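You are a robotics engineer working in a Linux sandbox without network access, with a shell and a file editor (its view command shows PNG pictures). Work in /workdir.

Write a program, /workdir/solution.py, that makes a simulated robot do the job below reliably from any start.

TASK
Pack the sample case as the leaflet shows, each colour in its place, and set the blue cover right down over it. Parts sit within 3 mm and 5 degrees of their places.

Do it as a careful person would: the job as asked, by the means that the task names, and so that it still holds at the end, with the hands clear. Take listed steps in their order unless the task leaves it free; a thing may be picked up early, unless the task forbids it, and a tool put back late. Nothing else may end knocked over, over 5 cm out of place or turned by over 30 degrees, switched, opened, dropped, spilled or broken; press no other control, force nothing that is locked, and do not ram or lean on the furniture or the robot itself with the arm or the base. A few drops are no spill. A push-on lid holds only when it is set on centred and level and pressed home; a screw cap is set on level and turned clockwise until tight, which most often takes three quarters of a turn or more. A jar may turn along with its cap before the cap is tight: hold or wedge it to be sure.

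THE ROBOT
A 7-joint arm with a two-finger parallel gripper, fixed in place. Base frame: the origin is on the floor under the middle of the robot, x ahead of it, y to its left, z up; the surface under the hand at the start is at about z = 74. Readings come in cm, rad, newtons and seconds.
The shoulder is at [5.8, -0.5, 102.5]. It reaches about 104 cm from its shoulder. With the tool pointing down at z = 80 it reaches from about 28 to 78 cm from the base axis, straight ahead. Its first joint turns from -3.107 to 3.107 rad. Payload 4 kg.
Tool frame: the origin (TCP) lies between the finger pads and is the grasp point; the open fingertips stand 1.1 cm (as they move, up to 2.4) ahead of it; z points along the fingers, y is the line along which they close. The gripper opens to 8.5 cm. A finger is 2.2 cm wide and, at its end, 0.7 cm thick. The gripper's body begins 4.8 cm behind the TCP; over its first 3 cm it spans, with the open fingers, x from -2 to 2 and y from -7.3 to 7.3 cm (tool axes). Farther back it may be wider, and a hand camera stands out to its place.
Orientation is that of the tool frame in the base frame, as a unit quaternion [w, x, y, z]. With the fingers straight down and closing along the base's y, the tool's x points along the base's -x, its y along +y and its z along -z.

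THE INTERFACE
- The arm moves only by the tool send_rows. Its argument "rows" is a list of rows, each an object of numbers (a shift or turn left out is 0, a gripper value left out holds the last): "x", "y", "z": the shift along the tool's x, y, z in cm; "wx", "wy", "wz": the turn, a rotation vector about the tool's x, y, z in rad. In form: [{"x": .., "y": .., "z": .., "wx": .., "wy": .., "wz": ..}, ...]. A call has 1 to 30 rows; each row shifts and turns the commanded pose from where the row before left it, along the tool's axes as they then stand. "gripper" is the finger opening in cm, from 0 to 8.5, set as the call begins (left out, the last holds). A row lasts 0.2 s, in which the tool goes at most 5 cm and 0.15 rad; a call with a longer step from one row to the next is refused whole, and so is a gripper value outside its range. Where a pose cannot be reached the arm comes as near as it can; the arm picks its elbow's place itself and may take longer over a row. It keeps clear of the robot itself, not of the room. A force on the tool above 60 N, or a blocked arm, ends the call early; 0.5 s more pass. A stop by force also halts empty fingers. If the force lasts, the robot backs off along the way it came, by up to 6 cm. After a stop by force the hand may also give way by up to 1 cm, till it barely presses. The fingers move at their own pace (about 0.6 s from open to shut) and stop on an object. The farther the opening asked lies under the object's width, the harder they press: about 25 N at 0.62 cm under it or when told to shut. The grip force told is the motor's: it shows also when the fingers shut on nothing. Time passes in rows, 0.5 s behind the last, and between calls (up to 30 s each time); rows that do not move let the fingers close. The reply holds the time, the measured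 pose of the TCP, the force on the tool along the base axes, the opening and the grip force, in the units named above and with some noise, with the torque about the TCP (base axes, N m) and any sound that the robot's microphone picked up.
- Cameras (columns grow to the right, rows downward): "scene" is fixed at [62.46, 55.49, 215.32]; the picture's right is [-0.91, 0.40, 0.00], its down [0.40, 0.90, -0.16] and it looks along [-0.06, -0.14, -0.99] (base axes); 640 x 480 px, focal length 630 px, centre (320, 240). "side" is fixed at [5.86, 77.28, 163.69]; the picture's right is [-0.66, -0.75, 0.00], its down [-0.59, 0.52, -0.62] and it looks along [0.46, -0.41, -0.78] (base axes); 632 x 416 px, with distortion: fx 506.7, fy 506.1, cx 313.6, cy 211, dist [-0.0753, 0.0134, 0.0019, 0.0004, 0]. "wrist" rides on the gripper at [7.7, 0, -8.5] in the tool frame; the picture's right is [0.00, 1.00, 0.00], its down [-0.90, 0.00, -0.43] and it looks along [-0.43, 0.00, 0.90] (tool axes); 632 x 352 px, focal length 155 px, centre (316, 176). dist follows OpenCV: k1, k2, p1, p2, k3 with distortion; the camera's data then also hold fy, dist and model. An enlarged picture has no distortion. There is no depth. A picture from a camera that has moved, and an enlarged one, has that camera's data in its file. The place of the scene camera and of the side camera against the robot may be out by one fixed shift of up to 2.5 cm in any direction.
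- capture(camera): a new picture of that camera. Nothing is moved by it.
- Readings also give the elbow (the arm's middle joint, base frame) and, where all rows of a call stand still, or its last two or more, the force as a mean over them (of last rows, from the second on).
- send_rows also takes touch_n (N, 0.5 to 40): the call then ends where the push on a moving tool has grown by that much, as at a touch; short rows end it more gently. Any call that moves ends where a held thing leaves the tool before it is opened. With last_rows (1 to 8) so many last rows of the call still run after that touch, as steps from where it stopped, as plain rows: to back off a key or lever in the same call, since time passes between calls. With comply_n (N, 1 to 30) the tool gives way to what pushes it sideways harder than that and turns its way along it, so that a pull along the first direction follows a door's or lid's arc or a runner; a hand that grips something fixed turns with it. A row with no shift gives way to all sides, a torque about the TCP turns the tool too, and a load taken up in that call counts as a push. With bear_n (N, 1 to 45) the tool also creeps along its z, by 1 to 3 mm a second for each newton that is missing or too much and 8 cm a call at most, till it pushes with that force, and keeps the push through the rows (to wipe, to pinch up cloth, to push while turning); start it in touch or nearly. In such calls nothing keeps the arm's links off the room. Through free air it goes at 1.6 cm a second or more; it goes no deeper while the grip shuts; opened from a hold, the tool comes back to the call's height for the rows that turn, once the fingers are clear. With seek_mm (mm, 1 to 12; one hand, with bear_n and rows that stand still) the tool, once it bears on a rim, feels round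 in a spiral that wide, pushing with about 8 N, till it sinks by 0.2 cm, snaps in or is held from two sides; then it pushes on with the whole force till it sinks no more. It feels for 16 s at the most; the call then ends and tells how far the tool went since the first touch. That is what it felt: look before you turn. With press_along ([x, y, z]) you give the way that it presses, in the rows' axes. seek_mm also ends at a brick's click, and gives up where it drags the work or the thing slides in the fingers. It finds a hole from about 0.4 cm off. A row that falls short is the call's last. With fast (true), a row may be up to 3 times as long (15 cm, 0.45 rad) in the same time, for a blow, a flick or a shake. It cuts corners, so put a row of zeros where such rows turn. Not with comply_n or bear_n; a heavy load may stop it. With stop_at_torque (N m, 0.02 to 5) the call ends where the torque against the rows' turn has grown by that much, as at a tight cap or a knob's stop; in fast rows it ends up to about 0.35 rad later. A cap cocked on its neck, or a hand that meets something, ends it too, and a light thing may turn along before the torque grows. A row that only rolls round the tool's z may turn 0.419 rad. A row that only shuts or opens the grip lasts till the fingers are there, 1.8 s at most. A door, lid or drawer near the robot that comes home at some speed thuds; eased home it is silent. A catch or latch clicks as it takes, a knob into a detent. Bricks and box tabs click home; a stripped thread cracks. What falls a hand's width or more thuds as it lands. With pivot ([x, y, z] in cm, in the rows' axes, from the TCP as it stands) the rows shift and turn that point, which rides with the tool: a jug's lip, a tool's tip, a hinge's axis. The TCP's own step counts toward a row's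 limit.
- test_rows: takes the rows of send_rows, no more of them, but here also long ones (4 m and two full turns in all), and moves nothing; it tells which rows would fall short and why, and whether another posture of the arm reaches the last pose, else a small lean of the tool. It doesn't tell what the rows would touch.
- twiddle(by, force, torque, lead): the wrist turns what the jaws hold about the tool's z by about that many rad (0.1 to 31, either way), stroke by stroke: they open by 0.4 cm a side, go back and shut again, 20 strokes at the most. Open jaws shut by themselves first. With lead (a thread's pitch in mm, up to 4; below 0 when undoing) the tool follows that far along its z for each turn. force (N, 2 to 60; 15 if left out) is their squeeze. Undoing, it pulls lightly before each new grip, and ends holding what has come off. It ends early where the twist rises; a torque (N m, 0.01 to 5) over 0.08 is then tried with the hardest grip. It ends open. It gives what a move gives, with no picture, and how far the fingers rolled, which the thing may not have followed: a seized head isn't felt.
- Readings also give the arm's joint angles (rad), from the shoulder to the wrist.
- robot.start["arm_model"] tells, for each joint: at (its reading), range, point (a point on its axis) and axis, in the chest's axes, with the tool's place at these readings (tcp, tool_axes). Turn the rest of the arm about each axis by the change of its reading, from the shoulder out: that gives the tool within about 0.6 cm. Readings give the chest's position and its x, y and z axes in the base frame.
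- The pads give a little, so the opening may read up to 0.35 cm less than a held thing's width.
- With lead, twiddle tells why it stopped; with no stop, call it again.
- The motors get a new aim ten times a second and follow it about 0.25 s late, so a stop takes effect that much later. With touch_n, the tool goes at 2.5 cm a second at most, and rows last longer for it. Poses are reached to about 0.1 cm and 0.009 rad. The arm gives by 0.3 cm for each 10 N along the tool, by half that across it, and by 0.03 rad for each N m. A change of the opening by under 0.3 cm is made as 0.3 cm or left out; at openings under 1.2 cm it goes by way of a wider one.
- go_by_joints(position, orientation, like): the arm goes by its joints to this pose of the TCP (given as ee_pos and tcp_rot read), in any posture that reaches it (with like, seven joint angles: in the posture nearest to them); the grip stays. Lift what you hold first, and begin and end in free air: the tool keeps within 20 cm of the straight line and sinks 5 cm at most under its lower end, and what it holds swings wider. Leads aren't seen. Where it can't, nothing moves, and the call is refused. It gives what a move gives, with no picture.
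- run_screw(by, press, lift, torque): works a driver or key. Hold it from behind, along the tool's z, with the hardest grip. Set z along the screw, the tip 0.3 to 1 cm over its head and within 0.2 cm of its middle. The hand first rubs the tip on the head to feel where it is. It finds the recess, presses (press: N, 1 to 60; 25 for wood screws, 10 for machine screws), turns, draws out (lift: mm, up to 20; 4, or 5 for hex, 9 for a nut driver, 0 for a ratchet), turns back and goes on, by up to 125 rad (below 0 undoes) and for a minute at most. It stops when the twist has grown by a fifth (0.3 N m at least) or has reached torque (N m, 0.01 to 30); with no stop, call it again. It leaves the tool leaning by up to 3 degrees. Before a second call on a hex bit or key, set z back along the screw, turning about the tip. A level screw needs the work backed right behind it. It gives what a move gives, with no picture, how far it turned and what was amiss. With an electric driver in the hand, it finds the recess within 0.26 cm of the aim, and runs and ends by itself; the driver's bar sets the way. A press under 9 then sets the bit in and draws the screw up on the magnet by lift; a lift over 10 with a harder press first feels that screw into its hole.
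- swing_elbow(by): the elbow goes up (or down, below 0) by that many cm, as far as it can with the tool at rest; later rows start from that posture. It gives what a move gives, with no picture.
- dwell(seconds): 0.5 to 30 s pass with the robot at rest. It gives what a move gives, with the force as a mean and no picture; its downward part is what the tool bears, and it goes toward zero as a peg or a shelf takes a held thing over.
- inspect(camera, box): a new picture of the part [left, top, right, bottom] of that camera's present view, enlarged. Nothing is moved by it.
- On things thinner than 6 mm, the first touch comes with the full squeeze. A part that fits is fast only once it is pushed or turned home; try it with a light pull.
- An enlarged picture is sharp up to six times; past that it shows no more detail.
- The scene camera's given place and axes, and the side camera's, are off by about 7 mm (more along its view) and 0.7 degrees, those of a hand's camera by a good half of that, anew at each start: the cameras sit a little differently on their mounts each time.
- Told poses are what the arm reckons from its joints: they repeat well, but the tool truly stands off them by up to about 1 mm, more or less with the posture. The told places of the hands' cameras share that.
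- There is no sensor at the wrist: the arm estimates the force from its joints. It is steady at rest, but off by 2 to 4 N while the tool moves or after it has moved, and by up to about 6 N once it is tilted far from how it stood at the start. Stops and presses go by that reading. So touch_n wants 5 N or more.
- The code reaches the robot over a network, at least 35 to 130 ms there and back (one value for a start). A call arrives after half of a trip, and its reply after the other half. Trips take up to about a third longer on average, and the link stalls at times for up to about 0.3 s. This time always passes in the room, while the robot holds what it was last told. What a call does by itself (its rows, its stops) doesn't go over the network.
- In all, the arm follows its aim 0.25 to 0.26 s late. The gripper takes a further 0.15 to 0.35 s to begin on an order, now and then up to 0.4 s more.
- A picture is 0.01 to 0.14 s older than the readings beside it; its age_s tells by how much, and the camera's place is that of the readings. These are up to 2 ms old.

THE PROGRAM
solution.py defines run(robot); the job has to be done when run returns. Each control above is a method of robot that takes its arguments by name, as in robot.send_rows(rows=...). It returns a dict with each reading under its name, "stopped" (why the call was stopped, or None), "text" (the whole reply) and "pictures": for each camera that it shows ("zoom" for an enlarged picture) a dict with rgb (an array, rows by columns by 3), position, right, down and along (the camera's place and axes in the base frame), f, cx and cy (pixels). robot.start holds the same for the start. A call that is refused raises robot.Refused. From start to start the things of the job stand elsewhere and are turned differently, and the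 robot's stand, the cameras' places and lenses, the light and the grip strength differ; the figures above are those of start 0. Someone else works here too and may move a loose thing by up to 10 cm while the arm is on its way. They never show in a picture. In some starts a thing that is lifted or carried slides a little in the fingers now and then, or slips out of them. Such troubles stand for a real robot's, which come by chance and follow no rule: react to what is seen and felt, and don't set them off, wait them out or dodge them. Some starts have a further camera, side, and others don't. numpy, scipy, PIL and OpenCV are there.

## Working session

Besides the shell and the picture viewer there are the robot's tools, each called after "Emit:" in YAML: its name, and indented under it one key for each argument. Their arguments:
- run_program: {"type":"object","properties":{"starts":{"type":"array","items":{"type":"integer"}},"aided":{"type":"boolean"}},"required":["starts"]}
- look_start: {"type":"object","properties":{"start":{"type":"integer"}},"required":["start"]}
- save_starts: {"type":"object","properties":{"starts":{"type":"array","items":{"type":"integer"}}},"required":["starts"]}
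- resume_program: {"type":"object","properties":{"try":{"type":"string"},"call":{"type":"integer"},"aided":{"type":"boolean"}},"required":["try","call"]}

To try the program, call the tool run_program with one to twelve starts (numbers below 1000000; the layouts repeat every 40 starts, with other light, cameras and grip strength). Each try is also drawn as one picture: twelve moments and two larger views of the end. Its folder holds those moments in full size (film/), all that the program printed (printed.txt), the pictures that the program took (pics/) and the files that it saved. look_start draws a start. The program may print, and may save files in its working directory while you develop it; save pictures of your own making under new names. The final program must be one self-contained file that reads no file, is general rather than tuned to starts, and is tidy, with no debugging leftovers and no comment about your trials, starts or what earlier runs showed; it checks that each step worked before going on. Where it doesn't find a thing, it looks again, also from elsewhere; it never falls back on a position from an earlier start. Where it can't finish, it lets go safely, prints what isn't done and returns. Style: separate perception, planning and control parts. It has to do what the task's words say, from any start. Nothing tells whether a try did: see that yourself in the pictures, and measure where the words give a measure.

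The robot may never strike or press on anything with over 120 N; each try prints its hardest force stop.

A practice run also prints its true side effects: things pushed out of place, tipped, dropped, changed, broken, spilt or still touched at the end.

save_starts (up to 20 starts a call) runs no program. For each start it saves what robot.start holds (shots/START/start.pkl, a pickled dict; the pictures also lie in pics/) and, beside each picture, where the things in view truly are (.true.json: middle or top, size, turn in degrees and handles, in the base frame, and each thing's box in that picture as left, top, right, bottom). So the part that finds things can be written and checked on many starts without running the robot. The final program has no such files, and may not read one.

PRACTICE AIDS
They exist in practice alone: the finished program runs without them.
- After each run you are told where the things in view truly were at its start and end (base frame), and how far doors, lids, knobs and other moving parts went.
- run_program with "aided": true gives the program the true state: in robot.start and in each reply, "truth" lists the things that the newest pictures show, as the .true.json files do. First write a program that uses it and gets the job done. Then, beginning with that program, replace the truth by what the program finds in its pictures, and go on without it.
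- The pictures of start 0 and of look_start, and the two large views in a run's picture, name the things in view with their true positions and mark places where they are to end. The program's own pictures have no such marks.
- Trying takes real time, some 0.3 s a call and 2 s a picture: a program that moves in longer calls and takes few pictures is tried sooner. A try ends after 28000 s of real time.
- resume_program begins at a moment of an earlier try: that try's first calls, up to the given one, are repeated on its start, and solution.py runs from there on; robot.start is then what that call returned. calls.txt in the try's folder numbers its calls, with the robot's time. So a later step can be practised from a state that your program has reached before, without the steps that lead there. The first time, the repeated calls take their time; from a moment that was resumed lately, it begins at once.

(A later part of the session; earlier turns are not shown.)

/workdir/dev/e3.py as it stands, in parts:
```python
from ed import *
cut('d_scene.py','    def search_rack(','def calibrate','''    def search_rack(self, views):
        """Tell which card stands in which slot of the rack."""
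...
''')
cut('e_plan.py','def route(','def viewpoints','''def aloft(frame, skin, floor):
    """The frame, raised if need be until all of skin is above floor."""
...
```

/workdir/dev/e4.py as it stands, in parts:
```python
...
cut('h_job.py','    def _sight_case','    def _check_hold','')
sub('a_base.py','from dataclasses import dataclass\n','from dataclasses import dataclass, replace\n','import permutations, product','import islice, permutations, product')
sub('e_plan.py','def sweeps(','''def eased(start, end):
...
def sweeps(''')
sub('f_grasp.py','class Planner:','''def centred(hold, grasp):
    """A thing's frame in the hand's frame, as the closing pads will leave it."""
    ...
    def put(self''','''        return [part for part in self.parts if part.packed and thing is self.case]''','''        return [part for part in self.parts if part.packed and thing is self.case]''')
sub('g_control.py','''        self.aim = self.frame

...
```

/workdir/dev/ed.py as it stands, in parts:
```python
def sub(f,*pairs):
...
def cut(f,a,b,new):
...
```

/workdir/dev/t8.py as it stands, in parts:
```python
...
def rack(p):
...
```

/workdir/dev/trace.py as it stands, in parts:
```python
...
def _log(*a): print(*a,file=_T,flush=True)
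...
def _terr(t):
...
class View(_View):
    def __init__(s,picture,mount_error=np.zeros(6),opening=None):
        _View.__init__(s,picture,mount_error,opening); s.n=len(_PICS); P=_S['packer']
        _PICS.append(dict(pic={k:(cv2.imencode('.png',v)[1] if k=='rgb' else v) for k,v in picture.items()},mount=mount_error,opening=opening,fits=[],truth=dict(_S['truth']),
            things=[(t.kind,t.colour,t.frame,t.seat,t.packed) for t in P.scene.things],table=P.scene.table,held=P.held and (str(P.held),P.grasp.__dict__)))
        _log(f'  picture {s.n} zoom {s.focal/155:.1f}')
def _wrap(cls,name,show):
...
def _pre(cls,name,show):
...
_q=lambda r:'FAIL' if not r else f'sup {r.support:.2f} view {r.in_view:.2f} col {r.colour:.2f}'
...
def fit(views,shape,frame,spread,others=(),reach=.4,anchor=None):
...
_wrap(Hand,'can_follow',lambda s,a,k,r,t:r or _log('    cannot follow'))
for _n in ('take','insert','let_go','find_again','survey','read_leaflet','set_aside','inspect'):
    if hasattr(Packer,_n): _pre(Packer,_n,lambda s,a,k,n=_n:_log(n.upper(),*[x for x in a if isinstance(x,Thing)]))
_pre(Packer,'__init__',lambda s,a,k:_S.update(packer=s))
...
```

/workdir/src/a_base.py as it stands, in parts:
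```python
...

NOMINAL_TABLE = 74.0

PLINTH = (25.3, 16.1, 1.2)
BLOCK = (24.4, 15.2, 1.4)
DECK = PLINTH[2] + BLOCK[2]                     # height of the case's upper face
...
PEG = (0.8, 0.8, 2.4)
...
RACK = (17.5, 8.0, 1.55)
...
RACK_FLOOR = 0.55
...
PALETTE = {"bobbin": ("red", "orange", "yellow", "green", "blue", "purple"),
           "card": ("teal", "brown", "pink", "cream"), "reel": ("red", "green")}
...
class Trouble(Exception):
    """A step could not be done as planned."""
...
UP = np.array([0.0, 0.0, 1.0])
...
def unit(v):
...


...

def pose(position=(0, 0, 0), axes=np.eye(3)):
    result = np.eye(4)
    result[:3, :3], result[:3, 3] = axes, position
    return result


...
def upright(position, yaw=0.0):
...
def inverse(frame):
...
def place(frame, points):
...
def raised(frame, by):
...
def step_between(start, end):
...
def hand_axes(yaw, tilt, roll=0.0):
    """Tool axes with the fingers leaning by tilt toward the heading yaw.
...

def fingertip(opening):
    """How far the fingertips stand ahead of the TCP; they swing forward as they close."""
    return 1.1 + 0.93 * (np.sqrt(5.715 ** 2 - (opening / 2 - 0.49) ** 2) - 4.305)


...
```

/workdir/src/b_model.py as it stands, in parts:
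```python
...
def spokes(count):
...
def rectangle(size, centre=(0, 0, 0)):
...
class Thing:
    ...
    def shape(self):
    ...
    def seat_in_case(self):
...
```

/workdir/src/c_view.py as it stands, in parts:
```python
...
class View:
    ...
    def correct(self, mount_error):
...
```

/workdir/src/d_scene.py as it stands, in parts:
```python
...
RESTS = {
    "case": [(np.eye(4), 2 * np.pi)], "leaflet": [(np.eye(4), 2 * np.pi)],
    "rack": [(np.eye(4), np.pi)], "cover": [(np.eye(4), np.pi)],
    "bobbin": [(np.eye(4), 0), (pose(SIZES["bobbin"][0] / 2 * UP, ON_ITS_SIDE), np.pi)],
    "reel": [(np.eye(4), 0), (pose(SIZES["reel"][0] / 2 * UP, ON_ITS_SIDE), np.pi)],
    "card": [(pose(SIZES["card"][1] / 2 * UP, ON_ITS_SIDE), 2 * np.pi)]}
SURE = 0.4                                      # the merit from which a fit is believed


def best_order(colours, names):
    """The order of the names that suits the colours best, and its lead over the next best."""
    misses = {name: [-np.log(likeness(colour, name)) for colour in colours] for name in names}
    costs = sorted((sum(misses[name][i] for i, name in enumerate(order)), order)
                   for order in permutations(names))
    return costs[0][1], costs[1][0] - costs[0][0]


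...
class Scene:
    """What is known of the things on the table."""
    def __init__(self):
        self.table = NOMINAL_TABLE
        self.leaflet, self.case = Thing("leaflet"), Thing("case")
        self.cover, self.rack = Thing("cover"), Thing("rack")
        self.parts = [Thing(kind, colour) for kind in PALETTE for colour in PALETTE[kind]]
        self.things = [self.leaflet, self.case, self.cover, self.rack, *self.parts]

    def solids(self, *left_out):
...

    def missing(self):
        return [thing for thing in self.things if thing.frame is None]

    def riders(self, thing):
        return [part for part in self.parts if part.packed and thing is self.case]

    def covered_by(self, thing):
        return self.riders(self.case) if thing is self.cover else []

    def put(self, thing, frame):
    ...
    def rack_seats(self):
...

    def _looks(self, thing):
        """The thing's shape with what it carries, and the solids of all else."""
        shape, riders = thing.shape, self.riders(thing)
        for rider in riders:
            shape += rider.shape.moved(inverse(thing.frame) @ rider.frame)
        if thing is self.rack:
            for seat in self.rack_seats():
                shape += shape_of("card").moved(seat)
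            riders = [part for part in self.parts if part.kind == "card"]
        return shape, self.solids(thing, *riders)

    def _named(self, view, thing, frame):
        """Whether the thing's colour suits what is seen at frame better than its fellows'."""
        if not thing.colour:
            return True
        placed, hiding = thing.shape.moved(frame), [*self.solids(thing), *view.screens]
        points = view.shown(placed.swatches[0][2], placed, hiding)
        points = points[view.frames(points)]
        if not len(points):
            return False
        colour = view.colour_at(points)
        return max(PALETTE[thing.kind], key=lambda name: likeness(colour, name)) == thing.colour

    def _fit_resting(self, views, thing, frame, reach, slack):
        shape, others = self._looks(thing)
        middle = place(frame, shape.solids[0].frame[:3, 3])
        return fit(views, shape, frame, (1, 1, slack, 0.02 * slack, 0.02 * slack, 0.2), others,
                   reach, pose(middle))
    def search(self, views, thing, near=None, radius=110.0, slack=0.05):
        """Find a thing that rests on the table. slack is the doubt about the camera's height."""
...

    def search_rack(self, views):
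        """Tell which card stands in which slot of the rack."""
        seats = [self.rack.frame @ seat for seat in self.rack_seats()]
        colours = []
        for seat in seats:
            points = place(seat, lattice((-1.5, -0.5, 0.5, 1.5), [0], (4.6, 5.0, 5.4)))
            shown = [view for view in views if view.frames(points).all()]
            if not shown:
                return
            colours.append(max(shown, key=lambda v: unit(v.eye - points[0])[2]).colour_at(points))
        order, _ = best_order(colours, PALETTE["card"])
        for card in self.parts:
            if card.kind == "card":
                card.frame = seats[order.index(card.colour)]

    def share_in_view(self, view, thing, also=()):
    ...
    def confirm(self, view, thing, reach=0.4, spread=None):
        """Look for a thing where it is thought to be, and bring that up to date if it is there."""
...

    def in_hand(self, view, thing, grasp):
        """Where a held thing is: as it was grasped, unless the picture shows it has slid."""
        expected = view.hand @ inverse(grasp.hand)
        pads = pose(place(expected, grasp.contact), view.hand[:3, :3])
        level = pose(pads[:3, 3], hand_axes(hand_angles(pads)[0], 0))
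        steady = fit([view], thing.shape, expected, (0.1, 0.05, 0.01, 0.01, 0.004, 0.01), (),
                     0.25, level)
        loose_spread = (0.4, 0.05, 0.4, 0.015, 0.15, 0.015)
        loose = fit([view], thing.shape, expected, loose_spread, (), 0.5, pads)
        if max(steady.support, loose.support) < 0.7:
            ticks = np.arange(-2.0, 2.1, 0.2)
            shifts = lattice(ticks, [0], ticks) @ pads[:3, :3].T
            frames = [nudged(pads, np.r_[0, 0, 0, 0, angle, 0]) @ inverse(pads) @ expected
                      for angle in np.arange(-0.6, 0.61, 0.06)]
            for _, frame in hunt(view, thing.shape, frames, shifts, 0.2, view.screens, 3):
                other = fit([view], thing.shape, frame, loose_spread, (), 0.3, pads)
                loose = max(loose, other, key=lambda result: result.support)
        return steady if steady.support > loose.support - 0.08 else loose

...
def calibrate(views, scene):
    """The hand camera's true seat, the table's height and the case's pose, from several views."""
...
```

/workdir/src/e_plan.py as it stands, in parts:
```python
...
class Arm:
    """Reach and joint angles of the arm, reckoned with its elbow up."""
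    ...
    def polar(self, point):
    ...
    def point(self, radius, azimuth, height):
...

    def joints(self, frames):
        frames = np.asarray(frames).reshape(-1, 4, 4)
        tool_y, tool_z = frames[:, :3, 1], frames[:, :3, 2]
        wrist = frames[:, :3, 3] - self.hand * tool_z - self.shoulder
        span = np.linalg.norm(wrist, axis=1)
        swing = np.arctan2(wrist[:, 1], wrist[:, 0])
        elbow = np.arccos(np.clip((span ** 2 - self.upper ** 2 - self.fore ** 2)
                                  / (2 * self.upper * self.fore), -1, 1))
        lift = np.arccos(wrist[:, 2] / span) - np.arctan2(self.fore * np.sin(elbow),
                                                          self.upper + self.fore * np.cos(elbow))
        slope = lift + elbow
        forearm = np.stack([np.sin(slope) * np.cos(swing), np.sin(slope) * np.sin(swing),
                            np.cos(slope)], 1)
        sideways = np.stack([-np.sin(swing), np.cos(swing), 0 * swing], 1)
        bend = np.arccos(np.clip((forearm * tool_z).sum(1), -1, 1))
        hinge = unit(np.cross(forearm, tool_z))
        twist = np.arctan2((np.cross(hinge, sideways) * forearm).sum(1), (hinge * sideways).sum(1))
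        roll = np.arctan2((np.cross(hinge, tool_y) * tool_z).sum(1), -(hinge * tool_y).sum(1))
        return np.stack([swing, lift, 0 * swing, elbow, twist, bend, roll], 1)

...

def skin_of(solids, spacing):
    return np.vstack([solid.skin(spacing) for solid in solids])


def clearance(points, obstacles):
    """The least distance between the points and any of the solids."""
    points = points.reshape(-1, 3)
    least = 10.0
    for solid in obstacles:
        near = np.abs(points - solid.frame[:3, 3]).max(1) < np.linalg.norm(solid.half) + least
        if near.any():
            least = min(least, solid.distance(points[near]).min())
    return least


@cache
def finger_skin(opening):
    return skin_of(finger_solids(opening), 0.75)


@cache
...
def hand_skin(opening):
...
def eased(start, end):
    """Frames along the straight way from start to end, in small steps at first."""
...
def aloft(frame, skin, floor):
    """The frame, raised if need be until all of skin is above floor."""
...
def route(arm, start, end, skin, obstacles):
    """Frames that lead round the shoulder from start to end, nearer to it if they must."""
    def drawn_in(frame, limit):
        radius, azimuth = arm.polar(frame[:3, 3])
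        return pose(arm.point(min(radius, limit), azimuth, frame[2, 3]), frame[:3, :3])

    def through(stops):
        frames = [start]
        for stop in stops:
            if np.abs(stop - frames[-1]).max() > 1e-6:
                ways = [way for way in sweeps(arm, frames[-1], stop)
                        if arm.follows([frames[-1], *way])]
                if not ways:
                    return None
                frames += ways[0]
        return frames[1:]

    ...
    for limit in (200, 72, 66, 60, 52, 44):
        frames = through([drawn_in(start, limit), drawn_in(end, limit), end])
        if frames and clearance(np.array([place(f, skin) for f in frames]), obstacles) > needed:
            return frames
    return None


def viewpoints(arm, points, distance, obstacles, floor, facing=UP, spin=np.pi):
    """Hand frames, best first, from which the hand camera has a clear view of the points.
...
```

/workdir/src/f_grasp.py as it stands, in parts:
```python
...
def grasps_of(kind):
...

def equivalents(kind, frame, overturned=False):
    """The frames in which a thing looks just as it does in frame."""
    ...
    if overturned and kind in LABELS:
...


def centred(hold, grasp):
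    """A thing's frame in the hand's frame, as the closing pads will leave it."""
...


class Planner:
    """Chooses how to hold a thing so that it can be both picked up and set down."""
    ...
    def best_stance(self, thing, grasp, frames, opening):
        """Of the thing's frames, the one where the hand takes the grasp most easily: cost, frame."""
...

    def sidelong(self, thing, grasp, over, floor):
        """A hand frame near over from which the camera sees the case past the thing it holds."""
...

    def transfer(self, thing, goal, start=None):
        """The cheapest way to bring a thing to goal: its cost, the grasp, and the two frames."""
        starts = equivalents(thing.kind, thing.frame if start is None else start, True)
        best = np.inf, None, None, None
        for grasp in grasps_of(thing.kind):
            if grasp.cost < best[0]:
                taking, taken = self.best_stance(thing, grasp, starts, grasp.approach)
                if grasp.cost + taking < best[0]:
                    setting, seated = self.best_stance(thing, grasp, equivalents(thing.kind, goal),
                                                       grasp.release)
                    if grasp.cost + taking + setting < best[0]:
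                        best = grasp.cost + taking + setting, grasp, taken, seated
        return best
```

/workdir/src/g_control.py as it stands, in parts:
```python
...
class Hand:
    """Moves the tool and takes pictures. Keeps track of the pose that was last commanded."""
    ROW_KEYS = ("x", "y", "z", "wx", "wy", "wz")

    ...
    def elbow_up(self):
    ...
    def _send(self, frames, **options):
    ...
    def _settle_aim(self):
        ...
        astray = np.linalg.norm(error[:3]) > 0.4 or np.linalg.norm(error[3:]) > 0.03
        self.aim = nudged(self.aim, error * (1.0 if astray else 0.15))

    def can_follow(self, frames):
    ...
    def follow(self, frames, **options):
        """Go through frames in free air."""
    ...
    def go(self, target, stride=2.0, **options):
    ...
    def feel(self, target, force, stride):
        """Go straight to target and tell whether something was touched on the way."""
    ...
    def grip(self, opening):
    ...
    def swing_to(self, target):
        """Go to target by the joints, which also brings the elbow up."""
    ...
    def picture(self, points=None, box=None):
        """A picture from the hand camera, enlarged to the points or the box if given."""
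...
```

```bash
cd /workdir && cat > src/h_job.py <<'EOF'
class Pilot:
    """Takes the hand, and the thing it holds, about the table and clear of everything."""

    def __init__(self, hand, scene):
        self.hand, self.arm, self.scene = hand, hand.arm, scene
        self.held, self.grasp = None, None

    def held_frame(self):
        return self.hand.frame @ inverse(self.grasp.hand)

    def _skin(self):
        skin = hand_skin(self.hand.opening)
        if self.held:
            load = place(inverse(self.grasp.hand), skin_of(self.held.shape.solids, 2.0))
            skin = np.vstack([skin, load])
        return skin

    def floor(self):
        """The height above which the hand and its load pass over everything but the leaflet."""
        tops = [self.scene.table + (7.0 if self.held is self.scene.cover else 9.2)]
        tops += [corners_of([solid])[:, 2].max()
                 for solid in self.scene.solids(self.scene.leaflet, self.held)]
        return max(tops) + 1.5

    def over(self, frame):
        return aloft(frame, self._skin(), self.floor())

    def rise(self):
        top = self.over(self.hand.aim)
        if top[2, 3] > self.hand.aim[2, 3] + 0.3:
            self.hand.follow(eased(self.hand.aim, top))

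    def travel(self, target):
        """Go up, and over everything, to the place above target."""
        hand, target = self.hand, self.over(target)
        self.rise()
        if np.abs(target - hand.aim).max() < 0.01:
            return
        frames = hand.elbow_up() and route(self.arm, hand.aim, target, self._skin(),
                                           self.scene.solids(self.held))
        if frames and hand.can_follow(frames):
            hand.follow(frames + [target])
            return
        height = max(self.scene.table + LOOKOUT, target[2, 3])
        hand.go(self.arm.drawn_in(raised(hand.aim, height - hand.aim[2, 3]), 62))
        hand.swing_to(self.arm.drawn_in(raised(target, height - target[2, 3]), 62))
        hand.go(target)

    def look_at(self, points, distance, facing=UP, spin=np.pi):
        """Bring the hand camera in front of the points and take a picture of them."""
        for frame in viewpoints(self.arm, points, distance, self.scene.solids(self.held),
                                self.floor() + 1.0, facing, spin):
            self.travel(frame)
            return self.hand.picture(points)
        raise Trouble("there is no place to look from")


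# =============================================================================
# The job
# =============================================================================


class Scout:
    """Goes and looks: keeps the scene up to date."""
    # Radius, azimuth from the middle of the work area and tilt (degrees) of the places to look from.
    SURVEY = [(40, 17, 0), (40, -38, 0), (62, -38, -22), (62, -9, -22), (62, 20, -22)]
    WIDER = [(62, 48, -22), (42, 62, 0), (50, 5, 0), (50, -22, 0), (42, -80, 0), (62, -66, -22)]

    def __init__(self, pilot, overhead):
        self.pilot, self.hand, self.arm, self.scene = pilot, pilot.hand, pilot.arm, pilot.scene
        eye, along = np.array(overhead["position"]), np.array(overhead["along"])
        self.heading = self.arm.polar(eye + along * (NOMINAL_TABLE - eye[2]) / along[2])[1]

    def _view_from(self, radius, offset, tilt):
        azimuth = self.heading + np.radians(offset)
        self.pilot.travel(pose(self.arm.point(radius, azimuth, self.scene.table + LOOKOUT),
                               hand_axes(azimuth + np.pi, np.radians(tilt))))
        return self.hand.picture(box=self.hand.window)

    def survey(self):
        """Find all things, and on the way find out how the hand camera really sits."""
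        scene, wider = self.scene, list(self.WIDER)
        views = [self._view_from(*stop) for stop in self.SURVEY]

        def find(things, slack):
            missing = scene.search_all(views, things, slack)
            while missing and wider:
                views.append(self._view_from(*wider.pop(0)))
                missing = scene.search_all(views[-1:], missing, slack)

        find([scene.leaflet, scene.case, scene.cover, scene.rack], 0.7)
        if scene.case.frame is None or scene.leaflet.frame is None:
            raise Trouble("the case or the leaflet was not found")
        self._calibrate(views)
        for thing in (scene.leaflet, scene.cover, scene.rack):
            if thing.frame is not None:
                scene.search(views, thing, corners_of(thing.solids()).mean(0), 14.0)
        find(scene.parts, 0.05)
        scene.area = ConvexHull(corners_of(scene.solids())[:, :2]).equations

    def _calibrate(self, survey_views):
        case, views = self.scene.case, []
        for side, spin in ((1.2, 4.4), (-1.2, 1.9), (np.pi, np.pi), (0.0, 1.0), (2.4, 5.2)):
            azimuth = self.arm.polar(case.frame[:3, 3])[1] + np.pi + side
            facing = unit(UP + 0.55 * np.array([np.cos(azimuth), np.sin(azimuth), 0]))
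            views.append(self.pilot.look_at(corners_of(case.solids()), 27.0, facing, spin))
            before = case.frame
            if not self.scene.search(views[-1:], case, case.frame[:3, 3], 3.0, 0.7):
                self.find_again(case, 0.7)
            if np.linalg.norm(case.frame[:2, 3] - before[:2, 3]) > 2.0:
                views, survey_views = views[-1:], []
        found = calibrate(views + survey_views, self.scene)
        if found is None:
            raise Trouble("the hand camera could not be calibrated")
        self.hand.mount_error, case.frame, _ = found
        self.scene.table = case.frame[2, 3]
        for view in survey_views:
            view.correct(self.hand.mount_error)

    def read_leaflet(self):
        for distance, rise, spin in ((36, 0.4, np.pi), (30, 0.0, 2.4), (42, 0.9, 3.9)):
            sheet = self.scene.leaflet.frame @ SHEET_ON_EASEL
            views = [self.pilot.look_at(place(sheet, rectangle((40, 21), (0, -2, 0))), distance,
                                        unit(sheet[:3, 2] + rise * UP), spin)]
            for size, middle in (((26, 6), (4, 5.5, 0)), ((12, 8), (-13, -8, 0))):
                views.append(self.hand.picture(place(sheet, rectangle(size, middle))))
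            if self.scene.read_leaflet(views):
                return
            self.scene.search(views[:1], self.scene.leaflet, sheet[:3, 3], 25.0)
        raise Trouble("the leaflet could not be read")

    def find_again(self, thing, slack=0.05):
        """Search for a thing round the place where it was last known, then everywhere."""
        if thing.frame is not None:
            last = np.r_[corners_of(thing.solids()).mean(0)[:2], self.scene.table]
            for distance, spin in ((30, np.pi), (42, 1.7), (42, 4.6)):
                view = self.pilot.look_at(last + 0.45 * distance * spokes(8), distance, UP, spin)
                if self.scene.search([view], thing, last, distance, slack):
                    return
        for stop in self.SURVEY + self.WIDER:
            if self.scene.search([self._view_from(*stop)], thing, slack=slack):
                return
        raise Trouble(f"the {thing} was not found")

    def check_round(self, thing, middle):
        """From above the thing, see that it and its loose neighbours are where they were."""
        scene = self.scene
        view = self.hand.picture(middle + (16 if thing is scene.cover else 9) * spokes(8))
        moved = [other for other in (scene.case, scene.cover, *scene.parts)
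                 if other is not thing and other.frame is not None and not other.packed
                 and clearance(middle, other.solids()) < 10
                 and scene.share_in_view(view, other) > 0.6 and not scene.confirm(view, other, 0.6)]
        if not scene.confirm(view, thing, 0.6):
            moved.append(thing)
        for other in moved:
            if not scene.search([view], other, other.frame[:3, 3], 14.0):
                self.find_again(other)
        if moved:
            raise Trouble(f"the {moved[0]} has moved")

    def misplaced(self, things):
        """Those of the packed things that do not sit in their places."""
        case, views = self.scene.case, []
        for side, spin in ((-1, np.pi), (1, np.pi)):
            facing = unit(UP + 0.5 * side * case.frame[:3, 0] - 0.3 * case.frame[:3, 1])
            views.append(self.pilot.look_at(corners_of(case.solids() + things[-1].solids()), 30.0,
                                            facing, spin))
        if not self.scene.confirm(views[-1], case, 0.4):
            self.find_again(case)
            return self.misplaced(things)
        return [thing for thing in things if not self.scene.seated(views, thing)]


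class Packer:
    """Does the job, step by step, and checks each step."""

    def __init__(self, robot):
        self.scene, self.hand = Scene(), Hand(robot, Arm(robot.start))
        self.planner, self.pilot = Planner(self.hand.arm, self.scene), Pilot(self.hand, self.scene)
        self.scout = Scout(self.pilot, robot.start["pictures"]["scene"])

    def _holds(self):
        width = self.pilot.grasp.width
        return abs(self.hand.opening - width + 0.1) < min(0.45, width / 2)

    def _check_hold(self, *also):
        """Take a picture of the held thing, and of the points, and see how it sits in the hand."""
        pilot, thing = self.pilot, self.pilot.held
        thing.frame = pilot.held_frame()
        view = self.hand.picture(np.vstack([corners_of(thing.solids()), *also]))
        result = self._holds() and self.scene.in_hand(view, thing, pilot.grasp)
        if not result or result.support < 0.35:
            raise Trouble(f"the {thing} is not held as it should be")
        thing.frame = result.frame
        pilot.grasp = replace(pilot.grasp, hand=inverse(result.frame) @ view.hand)
        return view

    def take(self, thing, grasp, frame):
        """Pick a thing up. frame is the one of its equivalent frames that the grasp is meant for."""
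        hand, pilot = self.hand, self.pilot
        thing.frame = frame
        pilot.rise()
        hand.grip(grasp.approach)
        pilot.travel(frame @ grasp.hand)
        self.scout.check_round(thing, place(frame, grasp.contact))
        target = thing.frame @ grasp.hand
        above = aloft(target, finger_skin(grasp.approach),
                      corners_of(thing.solids())[:, 2].max() + 0.8)
        hand.go(raised(target, hand.aim[2, 3] - target[2, 3]))
        if hand.feel(above, 12, 0.5) or hand.feel(target, 10, 0.3):
            raise Trouble(f"the fingers met something on their way to the {thing}")
        hand.grip(0.0)
        hold = centred(inverse(hand.frame) @ thing.frame, grasp)
        pilot.held, pilot.grasp, thing.packed = thing, replace(grasp, hand=inverse(hold)), False
        try:
            self._check_hold()
        except Trouble:
            self.let_go()
            raise
        pilot.rise()

    def let_go(self):
        pilot = self.pilot
        pilot.held.frame, pilot.held = pilot.held_frame(), None
        self.hand.grip(min(max(pilot.grasp.release, self.hand.opening + 0.4), 8.5))
        pilot.rise()

    def _stance(self, frames):
        """Of the frames for the held thing, the one that suits the hand best."""
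        pilot = self.pilot
        _, frame = self.planner.best_stance(pilot.held, pilot.grasp, frames, pilot.grasp.release)
        if frame is None:
            raise Trouble(f"the {pilot.held} cannot be set down as it is held")
        return frame

    def _approach(self, holder, seat):
        """Bring the held thing over its seat, with the holder freshly seen. Tells the way to sit."""
        pilot, scene, thing = self.pilot, self.scene, self.pilot.held
        for _ in range(4):
            goal = self._stance(equivalents(thing.kind, holder.frame @ seat))
            stop, before = pilot.over(goal @ pilot.grasp.hand), holder.frame
            pilot.travel(self.planner.sidelong(thing, pilot.grasp, stop)
                         if thing is scene.cover else stop)
            view = self._check_hold(corners_of(holder.solids()))
            if not (scene.confirm(view, holder, 0.6)
                    or scene.search([view], holder, holder.frame[:3, 3], 14.0)):
                self.scout.find_again(holder)
            seat = inverse(before) @ goal
            target = pilot.over(holder.frame @ seat @ pilot.grasp.hand)
            if np.abs(target - stop).max() < 0.4:
                pilot.travel(target)
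                return seat
        raise Trouble(f"the {thing} could not be brought over its place")

    def insert(self, holder, seat, depth):
        """Lower the held thing by depth into its seat, given in the holder's frame, and let go."""
        hand, pilot, thing = self.hand, self.pilot, self.pilot.held
        seat = self._approach(holder, seat)

        def target(height):
            return raised(holder.frame @ seat, height) @ pilot.grasp.hand

        def gap():
            return pilot.held_frame()[2, 3] - (holder.frame @ seat)[2, 3]

        if hand.feel(target(depth + 0.6), 12, 0.5):
            raise Trouble(f"the {thing} met something above its place")
        for search_mm in (2, 3, 4):
            view = self._check_hold(place(holder.frame @ seat, 4.5 * spokes(8) + depth * UP))
            if thing is not self.scene.cover and not self.scene.confirm(view, holder, 0.3, CLOSE_BY):
                raise Trouble(f"the {holder} is not under the {thing}")
            hand.go(target(depth + 0.35))
            hand.feel(target(-0.3), 8, 0.1)
            if gap() > SEATED:
                hand.seek(8, search_mm)
            if gap() < SEATED:
                self.let_go()
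                thing.frame = holder.frame @ seat
                return
            hand.go(raised(hand.aim, depth + 0.6 - gap()), 0.4)
        raise Trouble(f"the {thing} would not go into its place")

    def set_down(self, frames):
        """Stand the held thing on the table, in the one of the frames that suits best."""
        goal = self._stance(frames)
        self.pilot.travel(goal @ self.pilot.grasp.hand)
        self._check_hold()
        if not self.hand.feel(raised(goal, 1.0) @ self.pilot.grasp.hand, 12, 0.5):
            self.hand.feel(raised(goal, -0.3) @ self.pilot.grasp.hand, 7, 0.1)
        self.let_go()

    def put_aside(self):
        """Free the hand: a card goes back into the rack, anything else onto the table."""
        thing = self.pilot.held
        self.pilot.rise()
        if thing.kind == "card":
            self.insert(self.scene.rack, self.scene.free_rack_seat(), RACK[2] - RACK_FLOOR)
        else:
            self.set_down(self.planner.parking(thing, self.pilot.grasp))

    def _recover(self):
        """After a step has failed, get back to empty fingers above the table."""
        pilot, thing = self.pilot, self.pilot.held
        self.hand.wait(1.0)
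        if thing and self.hand.opening < min(0.45, pilot.grasp.width / 2):
            self.let_go()
            self.scout.find_again(thing)
        elif thing:
            self.put_aside()
        pilot.rise()

    def _bring_home(self, thing):
        scene, seat = self.scene, thing.seat_in_case()
        if thing.frame is None:
            self.scout.find_again(thing)
        goal = scene.case.frame @ seat
        _, grasp, taken = self.planner.transfer(thing, goal)
        if grasp is None:
            grasp, taken, stopover = self.planner.stopover(thing, goal)
            self.take(thing, grasp, taken)
            self.set_down(equivalents(thing.kind, stopover))
            return
        self.take(thing, grasp, taken)
        self.insert(scene.case, seat, PEG[2] if thing.kind == "reel" else BLOCK[2])
        thing.packed = True
        if thing is scene.cover:
            thing.packed = not self.scout.misplaced([thing])
        else:
            view = self.hand.picture(corners_of(scene.case.solids() + thing.solids()))
            thing.packed = bool(scene.confirm(view, scene.case, 0.4) and scene.seated([view], thing))

    def pack(self, thing):
        for _ in range(6):
            try:
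                self._bring_home(thing)
            except Trouble as trouble:
                print(f"Trying again: {trouble}.")
                self._recover()
            if thing.packed:
                return
        raise Trouble(f"the {thing} could not be put in its place")

    def work(self):
        scene = self.scene
        self.scout.survey()
        self.scout.read_leaflet()
        parts = sorted(scene.parts, key=lambda part: (list(PALETTE).index(part.kind), part.seat))
        for part in parts:
            self.pack(part)
        for part in self.scout.misplaced(parts):
            part.packed = False
            self.pack(part)
        self.pack(scene.cover)


def run(robot):
    packer = Packer(robot)
    packer.work()
EOF
cat > dev/p1.py <<'EOF'
from ed import *
sub('a_base.py','''NOMINAL_TABLE = 74.0
''','''NOMINAL_TABLE = 74.0
LOOKOUT = 34.0                                  # height over the table that clears the leaflet
SEATED = 0.2                                    # a thing this near the bottom of its seat is home
''')
sub('a_base.py','''def fingertip(opening):''','''def skin_of(solids, spacing):
    return np.vstack([solid.skin(spacing) for solid in solids])


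def corners_of(solids):
    return skin_of(solids, 100.0)


def clearance(points, obstacles):
    """The least distance between the points and any of the solids."""
    points = points.reshape(-1, 3)
    least = 10.0
    for solid in obstacles:
        near = np.abs(points - solid.frame[:3, 3]).max(1) < np.linalg.norm(solid.half) + least
        if near.any():
            least = min(least, solid.distance(points[near]).min())
    return least


def fingertip(opening):''')
cut('e_plan.py','def skin_of(','@cache\ndef finger_skin','')
sub('e_plan.py','''    def joints(self, frames):''','''    def drawn_in(self, frame, limit):
        radius, azimuth = self.polar(frame[:3, 3])
        return pose(self.point(min(radius, limit), azimuth, frame[2, 3]), frame[:3, :3])

    def joints(self, frames):''','''    def drawn_in(frame, limit):
        radius, azimuth = arm.polar(frame[:3, 3])
        return pose(arm.point(min(radius, limit), azimuth, frame[2, 3]), frame[:3, :3])

''','','through([drawn_in(start, limit), drawn_in(end, limit), end])','through([arm.drawn_in(start, limit), arm.drawn_in(end, limit), end])')
sub('f_grasp.py','def sidelong(self, thing, grasp, over, floor):','def sidelong(self, thing, grasp, over):')
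cut('f_grasp.py','    def transfer(',None,'''    def transfer(self, thing, goal, start=None):
        """The cheapest way to bring a thing to goal: its cost, the grasp, and the thing's frame."""
        starts = equivalents(thing.kind, thing.frame if start is None else start, True)
        best = np.inf, None, None
        for grasp in grasps_of(thing.kind):
            if grasp.cost < best[0]:
                taking, taken = self.best_stance(thing, grasp, starts, grasp.approach)
                if grasp.cost + taking < best[0]:
                    setting, _ = self.best_stance(thing, grasp, equivalents(thing.kind, goal),
                                                  grasp.release)
                    if grasp.cost + taking + setting < best[0]:
                        best = grasp.cost + taking + setting, grasp, taken
        return best

    def _free_spots(self, thing):
        """Frames on the table where the thing has room, the handiest first."""
        scene, spots = self.scene, []
        others, (rest, period) = scene.solids(thing), RESTS[thing.kind][0]
        skin = place(rest, skin_of(thing.shape.solids, 3.0))
        for radius, azimuth in product(range(40, 80, 5), np.arange(-2, 2, 0.1)):
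            for yaw in np.arange(0, period + 0.01, np.pi / 4):
                frame = upright(self.arm.point(radius, azimuth, scene.table), azimuth + yaw)
                points = place(frame, skin)
                if (points[:, :2] @ scene.area[:, :2].T + scene.area[:, 2] < 0).all():
                    room = clearance(points, others)
                    if room > 2.0:
                        spots.append((abs(radius - 57) / 5 - min(room, 7), frame @ rest))
        return [frame for _, frame in sorted(spots, key=lambda spot: spot[0])]

    def parking(self, thing, grasp):
        """The frames of a free spot where the thing can be set down as it is held."""
        for spot in self._free_spots(thing):
            frames = equivalents(thing.kind, spot, True)
            if self.best_stance(thing, grasp, frames, grasp.release)[1] is not None:
                return frames
        raise Trouble(f"there is no room to set the {thing} down")

    def stopover(self, thing, goal):
        """A way to goal in two moves: the first grasp, the thing's frame for it, and the stop."""
        best = np.inf, None
        for count, spot in enumerate(self._free_spots(thing)[:120]):
            if count > 12 and best[1]:
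                break
            first, grasp, taken = self.transfer(thing, spot)
            if first < best[0]:
                cost = first + self.transfer(thing, goal, spot)[0]
                if cost < best[0]:
                    best = cost, (grasp, taken, spot)
        if best[1] is None:
            raise Trouble(f"the {thing} is out of reach")
        return best[1]


''')
sub('g_control.py','(1.0 if astray else 0.15)','(1.0 if astray else 0.4)',
'''                return True
        return False
''','''                return True
        self._settle_aim()
        return False

    def seek(self, force, width_mm):
        """Bear down, and feel round in a spiral till the held thing sinks into its seat."""
        self._send([self.aim] * 3, bear_n=force, seek_mm=width_mm,
                   press_along=(-UP @ self.aim[:3, :3]).tolist())
        self.aim = self.frame

    def wait(self, seconds):
        self.reading = self.robot.dwell(seconds=seconds)
''')
sub('d_scene.py','''SURE = 0.4                                      # the merit from which a fit is believed
''','''SURE = 0.4                                      # the merit from which a fit is believed
CLOSE_BY = (0.15, 0.15, 0.01, 0.0003, 0.0003, 0.004)    # spread of a thing that was just seen
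''','''        self.table = NOMINAL_TABLE
''','''        self.table = NOMINAL_TABLE
        self.area = None                        # half planes round the part of the table in use
''','''    def missing(self):
        return [thing for thing in self.things if thing.frame is None]

''','','''        return [part for part in self.parts if part.packed and thing is self.case]
''','''        return [other for other in self.things if other.packed and thing is self.case]
''','''        return self.riders(self.case) if thing is self.cover else []
''','''        return [part for part in self.parts if part.packed and thing is self.cover]
''','''    def _looks(self, thing):''','''    def free_rack_seat(self):
        cards = [part.frame[:3, 3] for part in self.parts if part.kind == "card"]
        return max(self.rack_seats(), key=lambda seat: np.linalg.norm(
            cards - (self.rack.frame @ seat)[:3, 3], axis=1).min())

    def _looks(self, thing):''','''    def search_rack(self, views):''','''    def search_all(self, views, things, slack):
        """Search for the things, and tell which of them are still missing."""
        for thing in things:
            if thing.frame is None and thing.kind == "card" and self.rack.frame is not None:
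                self.search_rack(views)
            elif thing.frame is None:
                self.search(views, thing, slack=slack)
        return [thing for thing in things if thing.frame is None]

    def search_rack(self, views):''','''    def in_hand(self, view, thing, grasp):''','''    def seated(self, views, thing):
        """Whether a packed thing is seen in its place. Its frame is brought up to date."""
        seat = min(equivalents(thing.kind, self.case.frame @ thing.seat_in_case()),
                   key=lambda frame: np.abs(frame - thing.frame).max())
        spread = {"bobbin": (0.05, 0.05, 0.15, 0.03, 0.03, 0.001),
                  "card": (0.08, 0.08, 0.15, 0.06, 0.01, 0.02),
                  "reel": (0.05, 0.05, 0.15, 0.01, 0.01, 0.001),
                  "cover": (0.2, 0.2, 0.3, 0.02, 0.02, 0.02)}[thing.kind]
        result = fit(views, thing.shape, seat, spread,
                     self.solids(thing, *self.covered_by(thing)), 0.5)
        if result.support < 0.5 or result.colour < 0.3:
            return False
        thing.frame = result.frame
        error = step_between(seat, result.frame)
        return np.linalg.norm(error[:3]) < 0.25 and np.linalg.norm(error[3:]) < np.radians(4)

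    def in_hand(self, view, thing, grasp):''')
s=open('/workdir/src/f_grasp.py').read(); i=s.index('def equivalents'); j=s.index('def centred'); eq=s[i:j]
sub('f_grasp.py',eq,'')
sub('d_scene.py','def best_order(',eq+'def best_order(')
EOF
cd dev && python3 p1.py && python3 - <<'EOF'
s=open('/workdir/dev/trace.py').read()
s=s.replace("held=P.held and (str(P.held),P.grasp.__dict__)","held=P.pilot.held and (str(P.pilot.held),P.pilot.grasp.__dict__)")
s=s.replace("""for _n in ('take','insert','let_go','find_again','survey','read_leaflet','set_aside','inspect'):
    if hasattr(Packer,_n): _pre(Packer,_n,""","""_wrap(Scene,'seated',lambda s,a,k,r,t:_log('  seated',a[1],r,_q(_S['last']),step_between(s.case.frame@a[1].seat_in_case(),a[1].frame),_terr(a[1])))
for _c,_n in product((Packer,Scout),('take','insert','let_go','find_again','survey','read_leaflet','set_down','put_aside','misplaced','_recover')):
    if hasattr(_c,_n): _pre(_c,_n,""")
open('/workdir/dev/trace.py','w').write(s)
EOF
cd .. && dev/build.sh dev/trace.py
```

```text
1882 solution.py
```

Emit:
run_program:
  starts: [0]
  aided: true

```text
start 0: the program ran to its end; ended at 446 s after 261 calls; force stops 0; side effects: none; picture: runs/014_start0/film.png
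truly, at the start (base frame, cm): sample case middle [51.3, 27.2, 76.5], turned -14.0 degrees; blue silk bobbin middle [29.8, 37.3, 76.6], turned 95.0 degrees; yellow silk bobbin middle [30.0, 51.8, 76.6], turned 44.0 degrees; red silk bobbin middle [32.4, 45.5, 76.6], turned 70.0 degrees; green silk bobbin middle [33.4, 25.5, 76.6], turned -158.0 degrees; orange silk bobbin middle [31.0, 32.3, 76.6], turned -165.0 degrees; purple silk bobbin middle [60.3, 44.0, 76.6], turned 76.0 degrees; pink wool card middle [50.8, 8.5, 77.3], turned -90.0 degrees; teal wool card middle [41.8, 8.5, 77.3], turned -90.0 degrees; cream wool card middle [55.3, 8.5, 77.3], turned -90.0 degrees; brown wool card middle [46.3, 8.5, 77.3], turned -90.0 degrees; green braid reel middle [32.1, 5.7, 75.0], turned -143.0 degrees; red braid reel middle [52.3, -7.2, 75.0], turned -79.0 degrees; case cover middle [54.9, 61.4, 78.6], turned -102.0 degrees
truly, at the end (base frame, cm): sample case middle [51.3, 27.1, 76.5], turned -14.0 degrees; blue silk bobbin middle [43.2, 34.0, 77.8], turned 80.0 degrees; yellow silk bobbin middle [46.8, 33.1, 77.8], turned 5.0 degrees; red silk bobbin middle [50.5, 32.2, 77.8], turned 28.0 degrees; green silk bobbin middle [54.2, 31.2, 77.8], turned 159.0 degrees; orange silk bobbin middle [58.0, 30.3, 77.8], turned 154.0 degrees; purple silk bobbin middle [61.6, 29.4, 77.8], turned 3.0 degrees; pink wool card middle [50.8, 8.5, 77.3], turned -90.0 degrees; teal wool card middle [41.8, 8.5, 77.3], turned -90.0 degrees; cream wool card middle [55.3, 8.5, 77.3], turned -90.0 degrees; brown wool card middle [43.8, 30.3, 78.0], turned 166.0 degrees; green braid reel middle [32.1, 5.7, 75.0], turned -143.0 degrees; red braid reel middle [52.3, -7.2, 75.0], turned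 -79.0 degrees; case cover middle [54.9, 61.4, 78.6], turned -102.0 degrees
Trying again: the cream card is not held as it should be.
Trying again: the cream card is not held as it should be.
Trying again: the cream card is out of reach.
Trying again: the cream card is out of reach.
Trying again: the cream card is out of reach.
Trying again: the cream card is out of reach.
1807, in run
    packer.work()
    ~~~~~~~~~~~^^
  File "solution.py", line 1798, in work
    self.pack(part)
    ~~~~~~~~~^^^^^^
  File "solution.py", line 1790, in pack
    raise Trouble(f"the {thing} could not be put in its place")
<run_path>.Trouble: the cream card could not be put in its place
```

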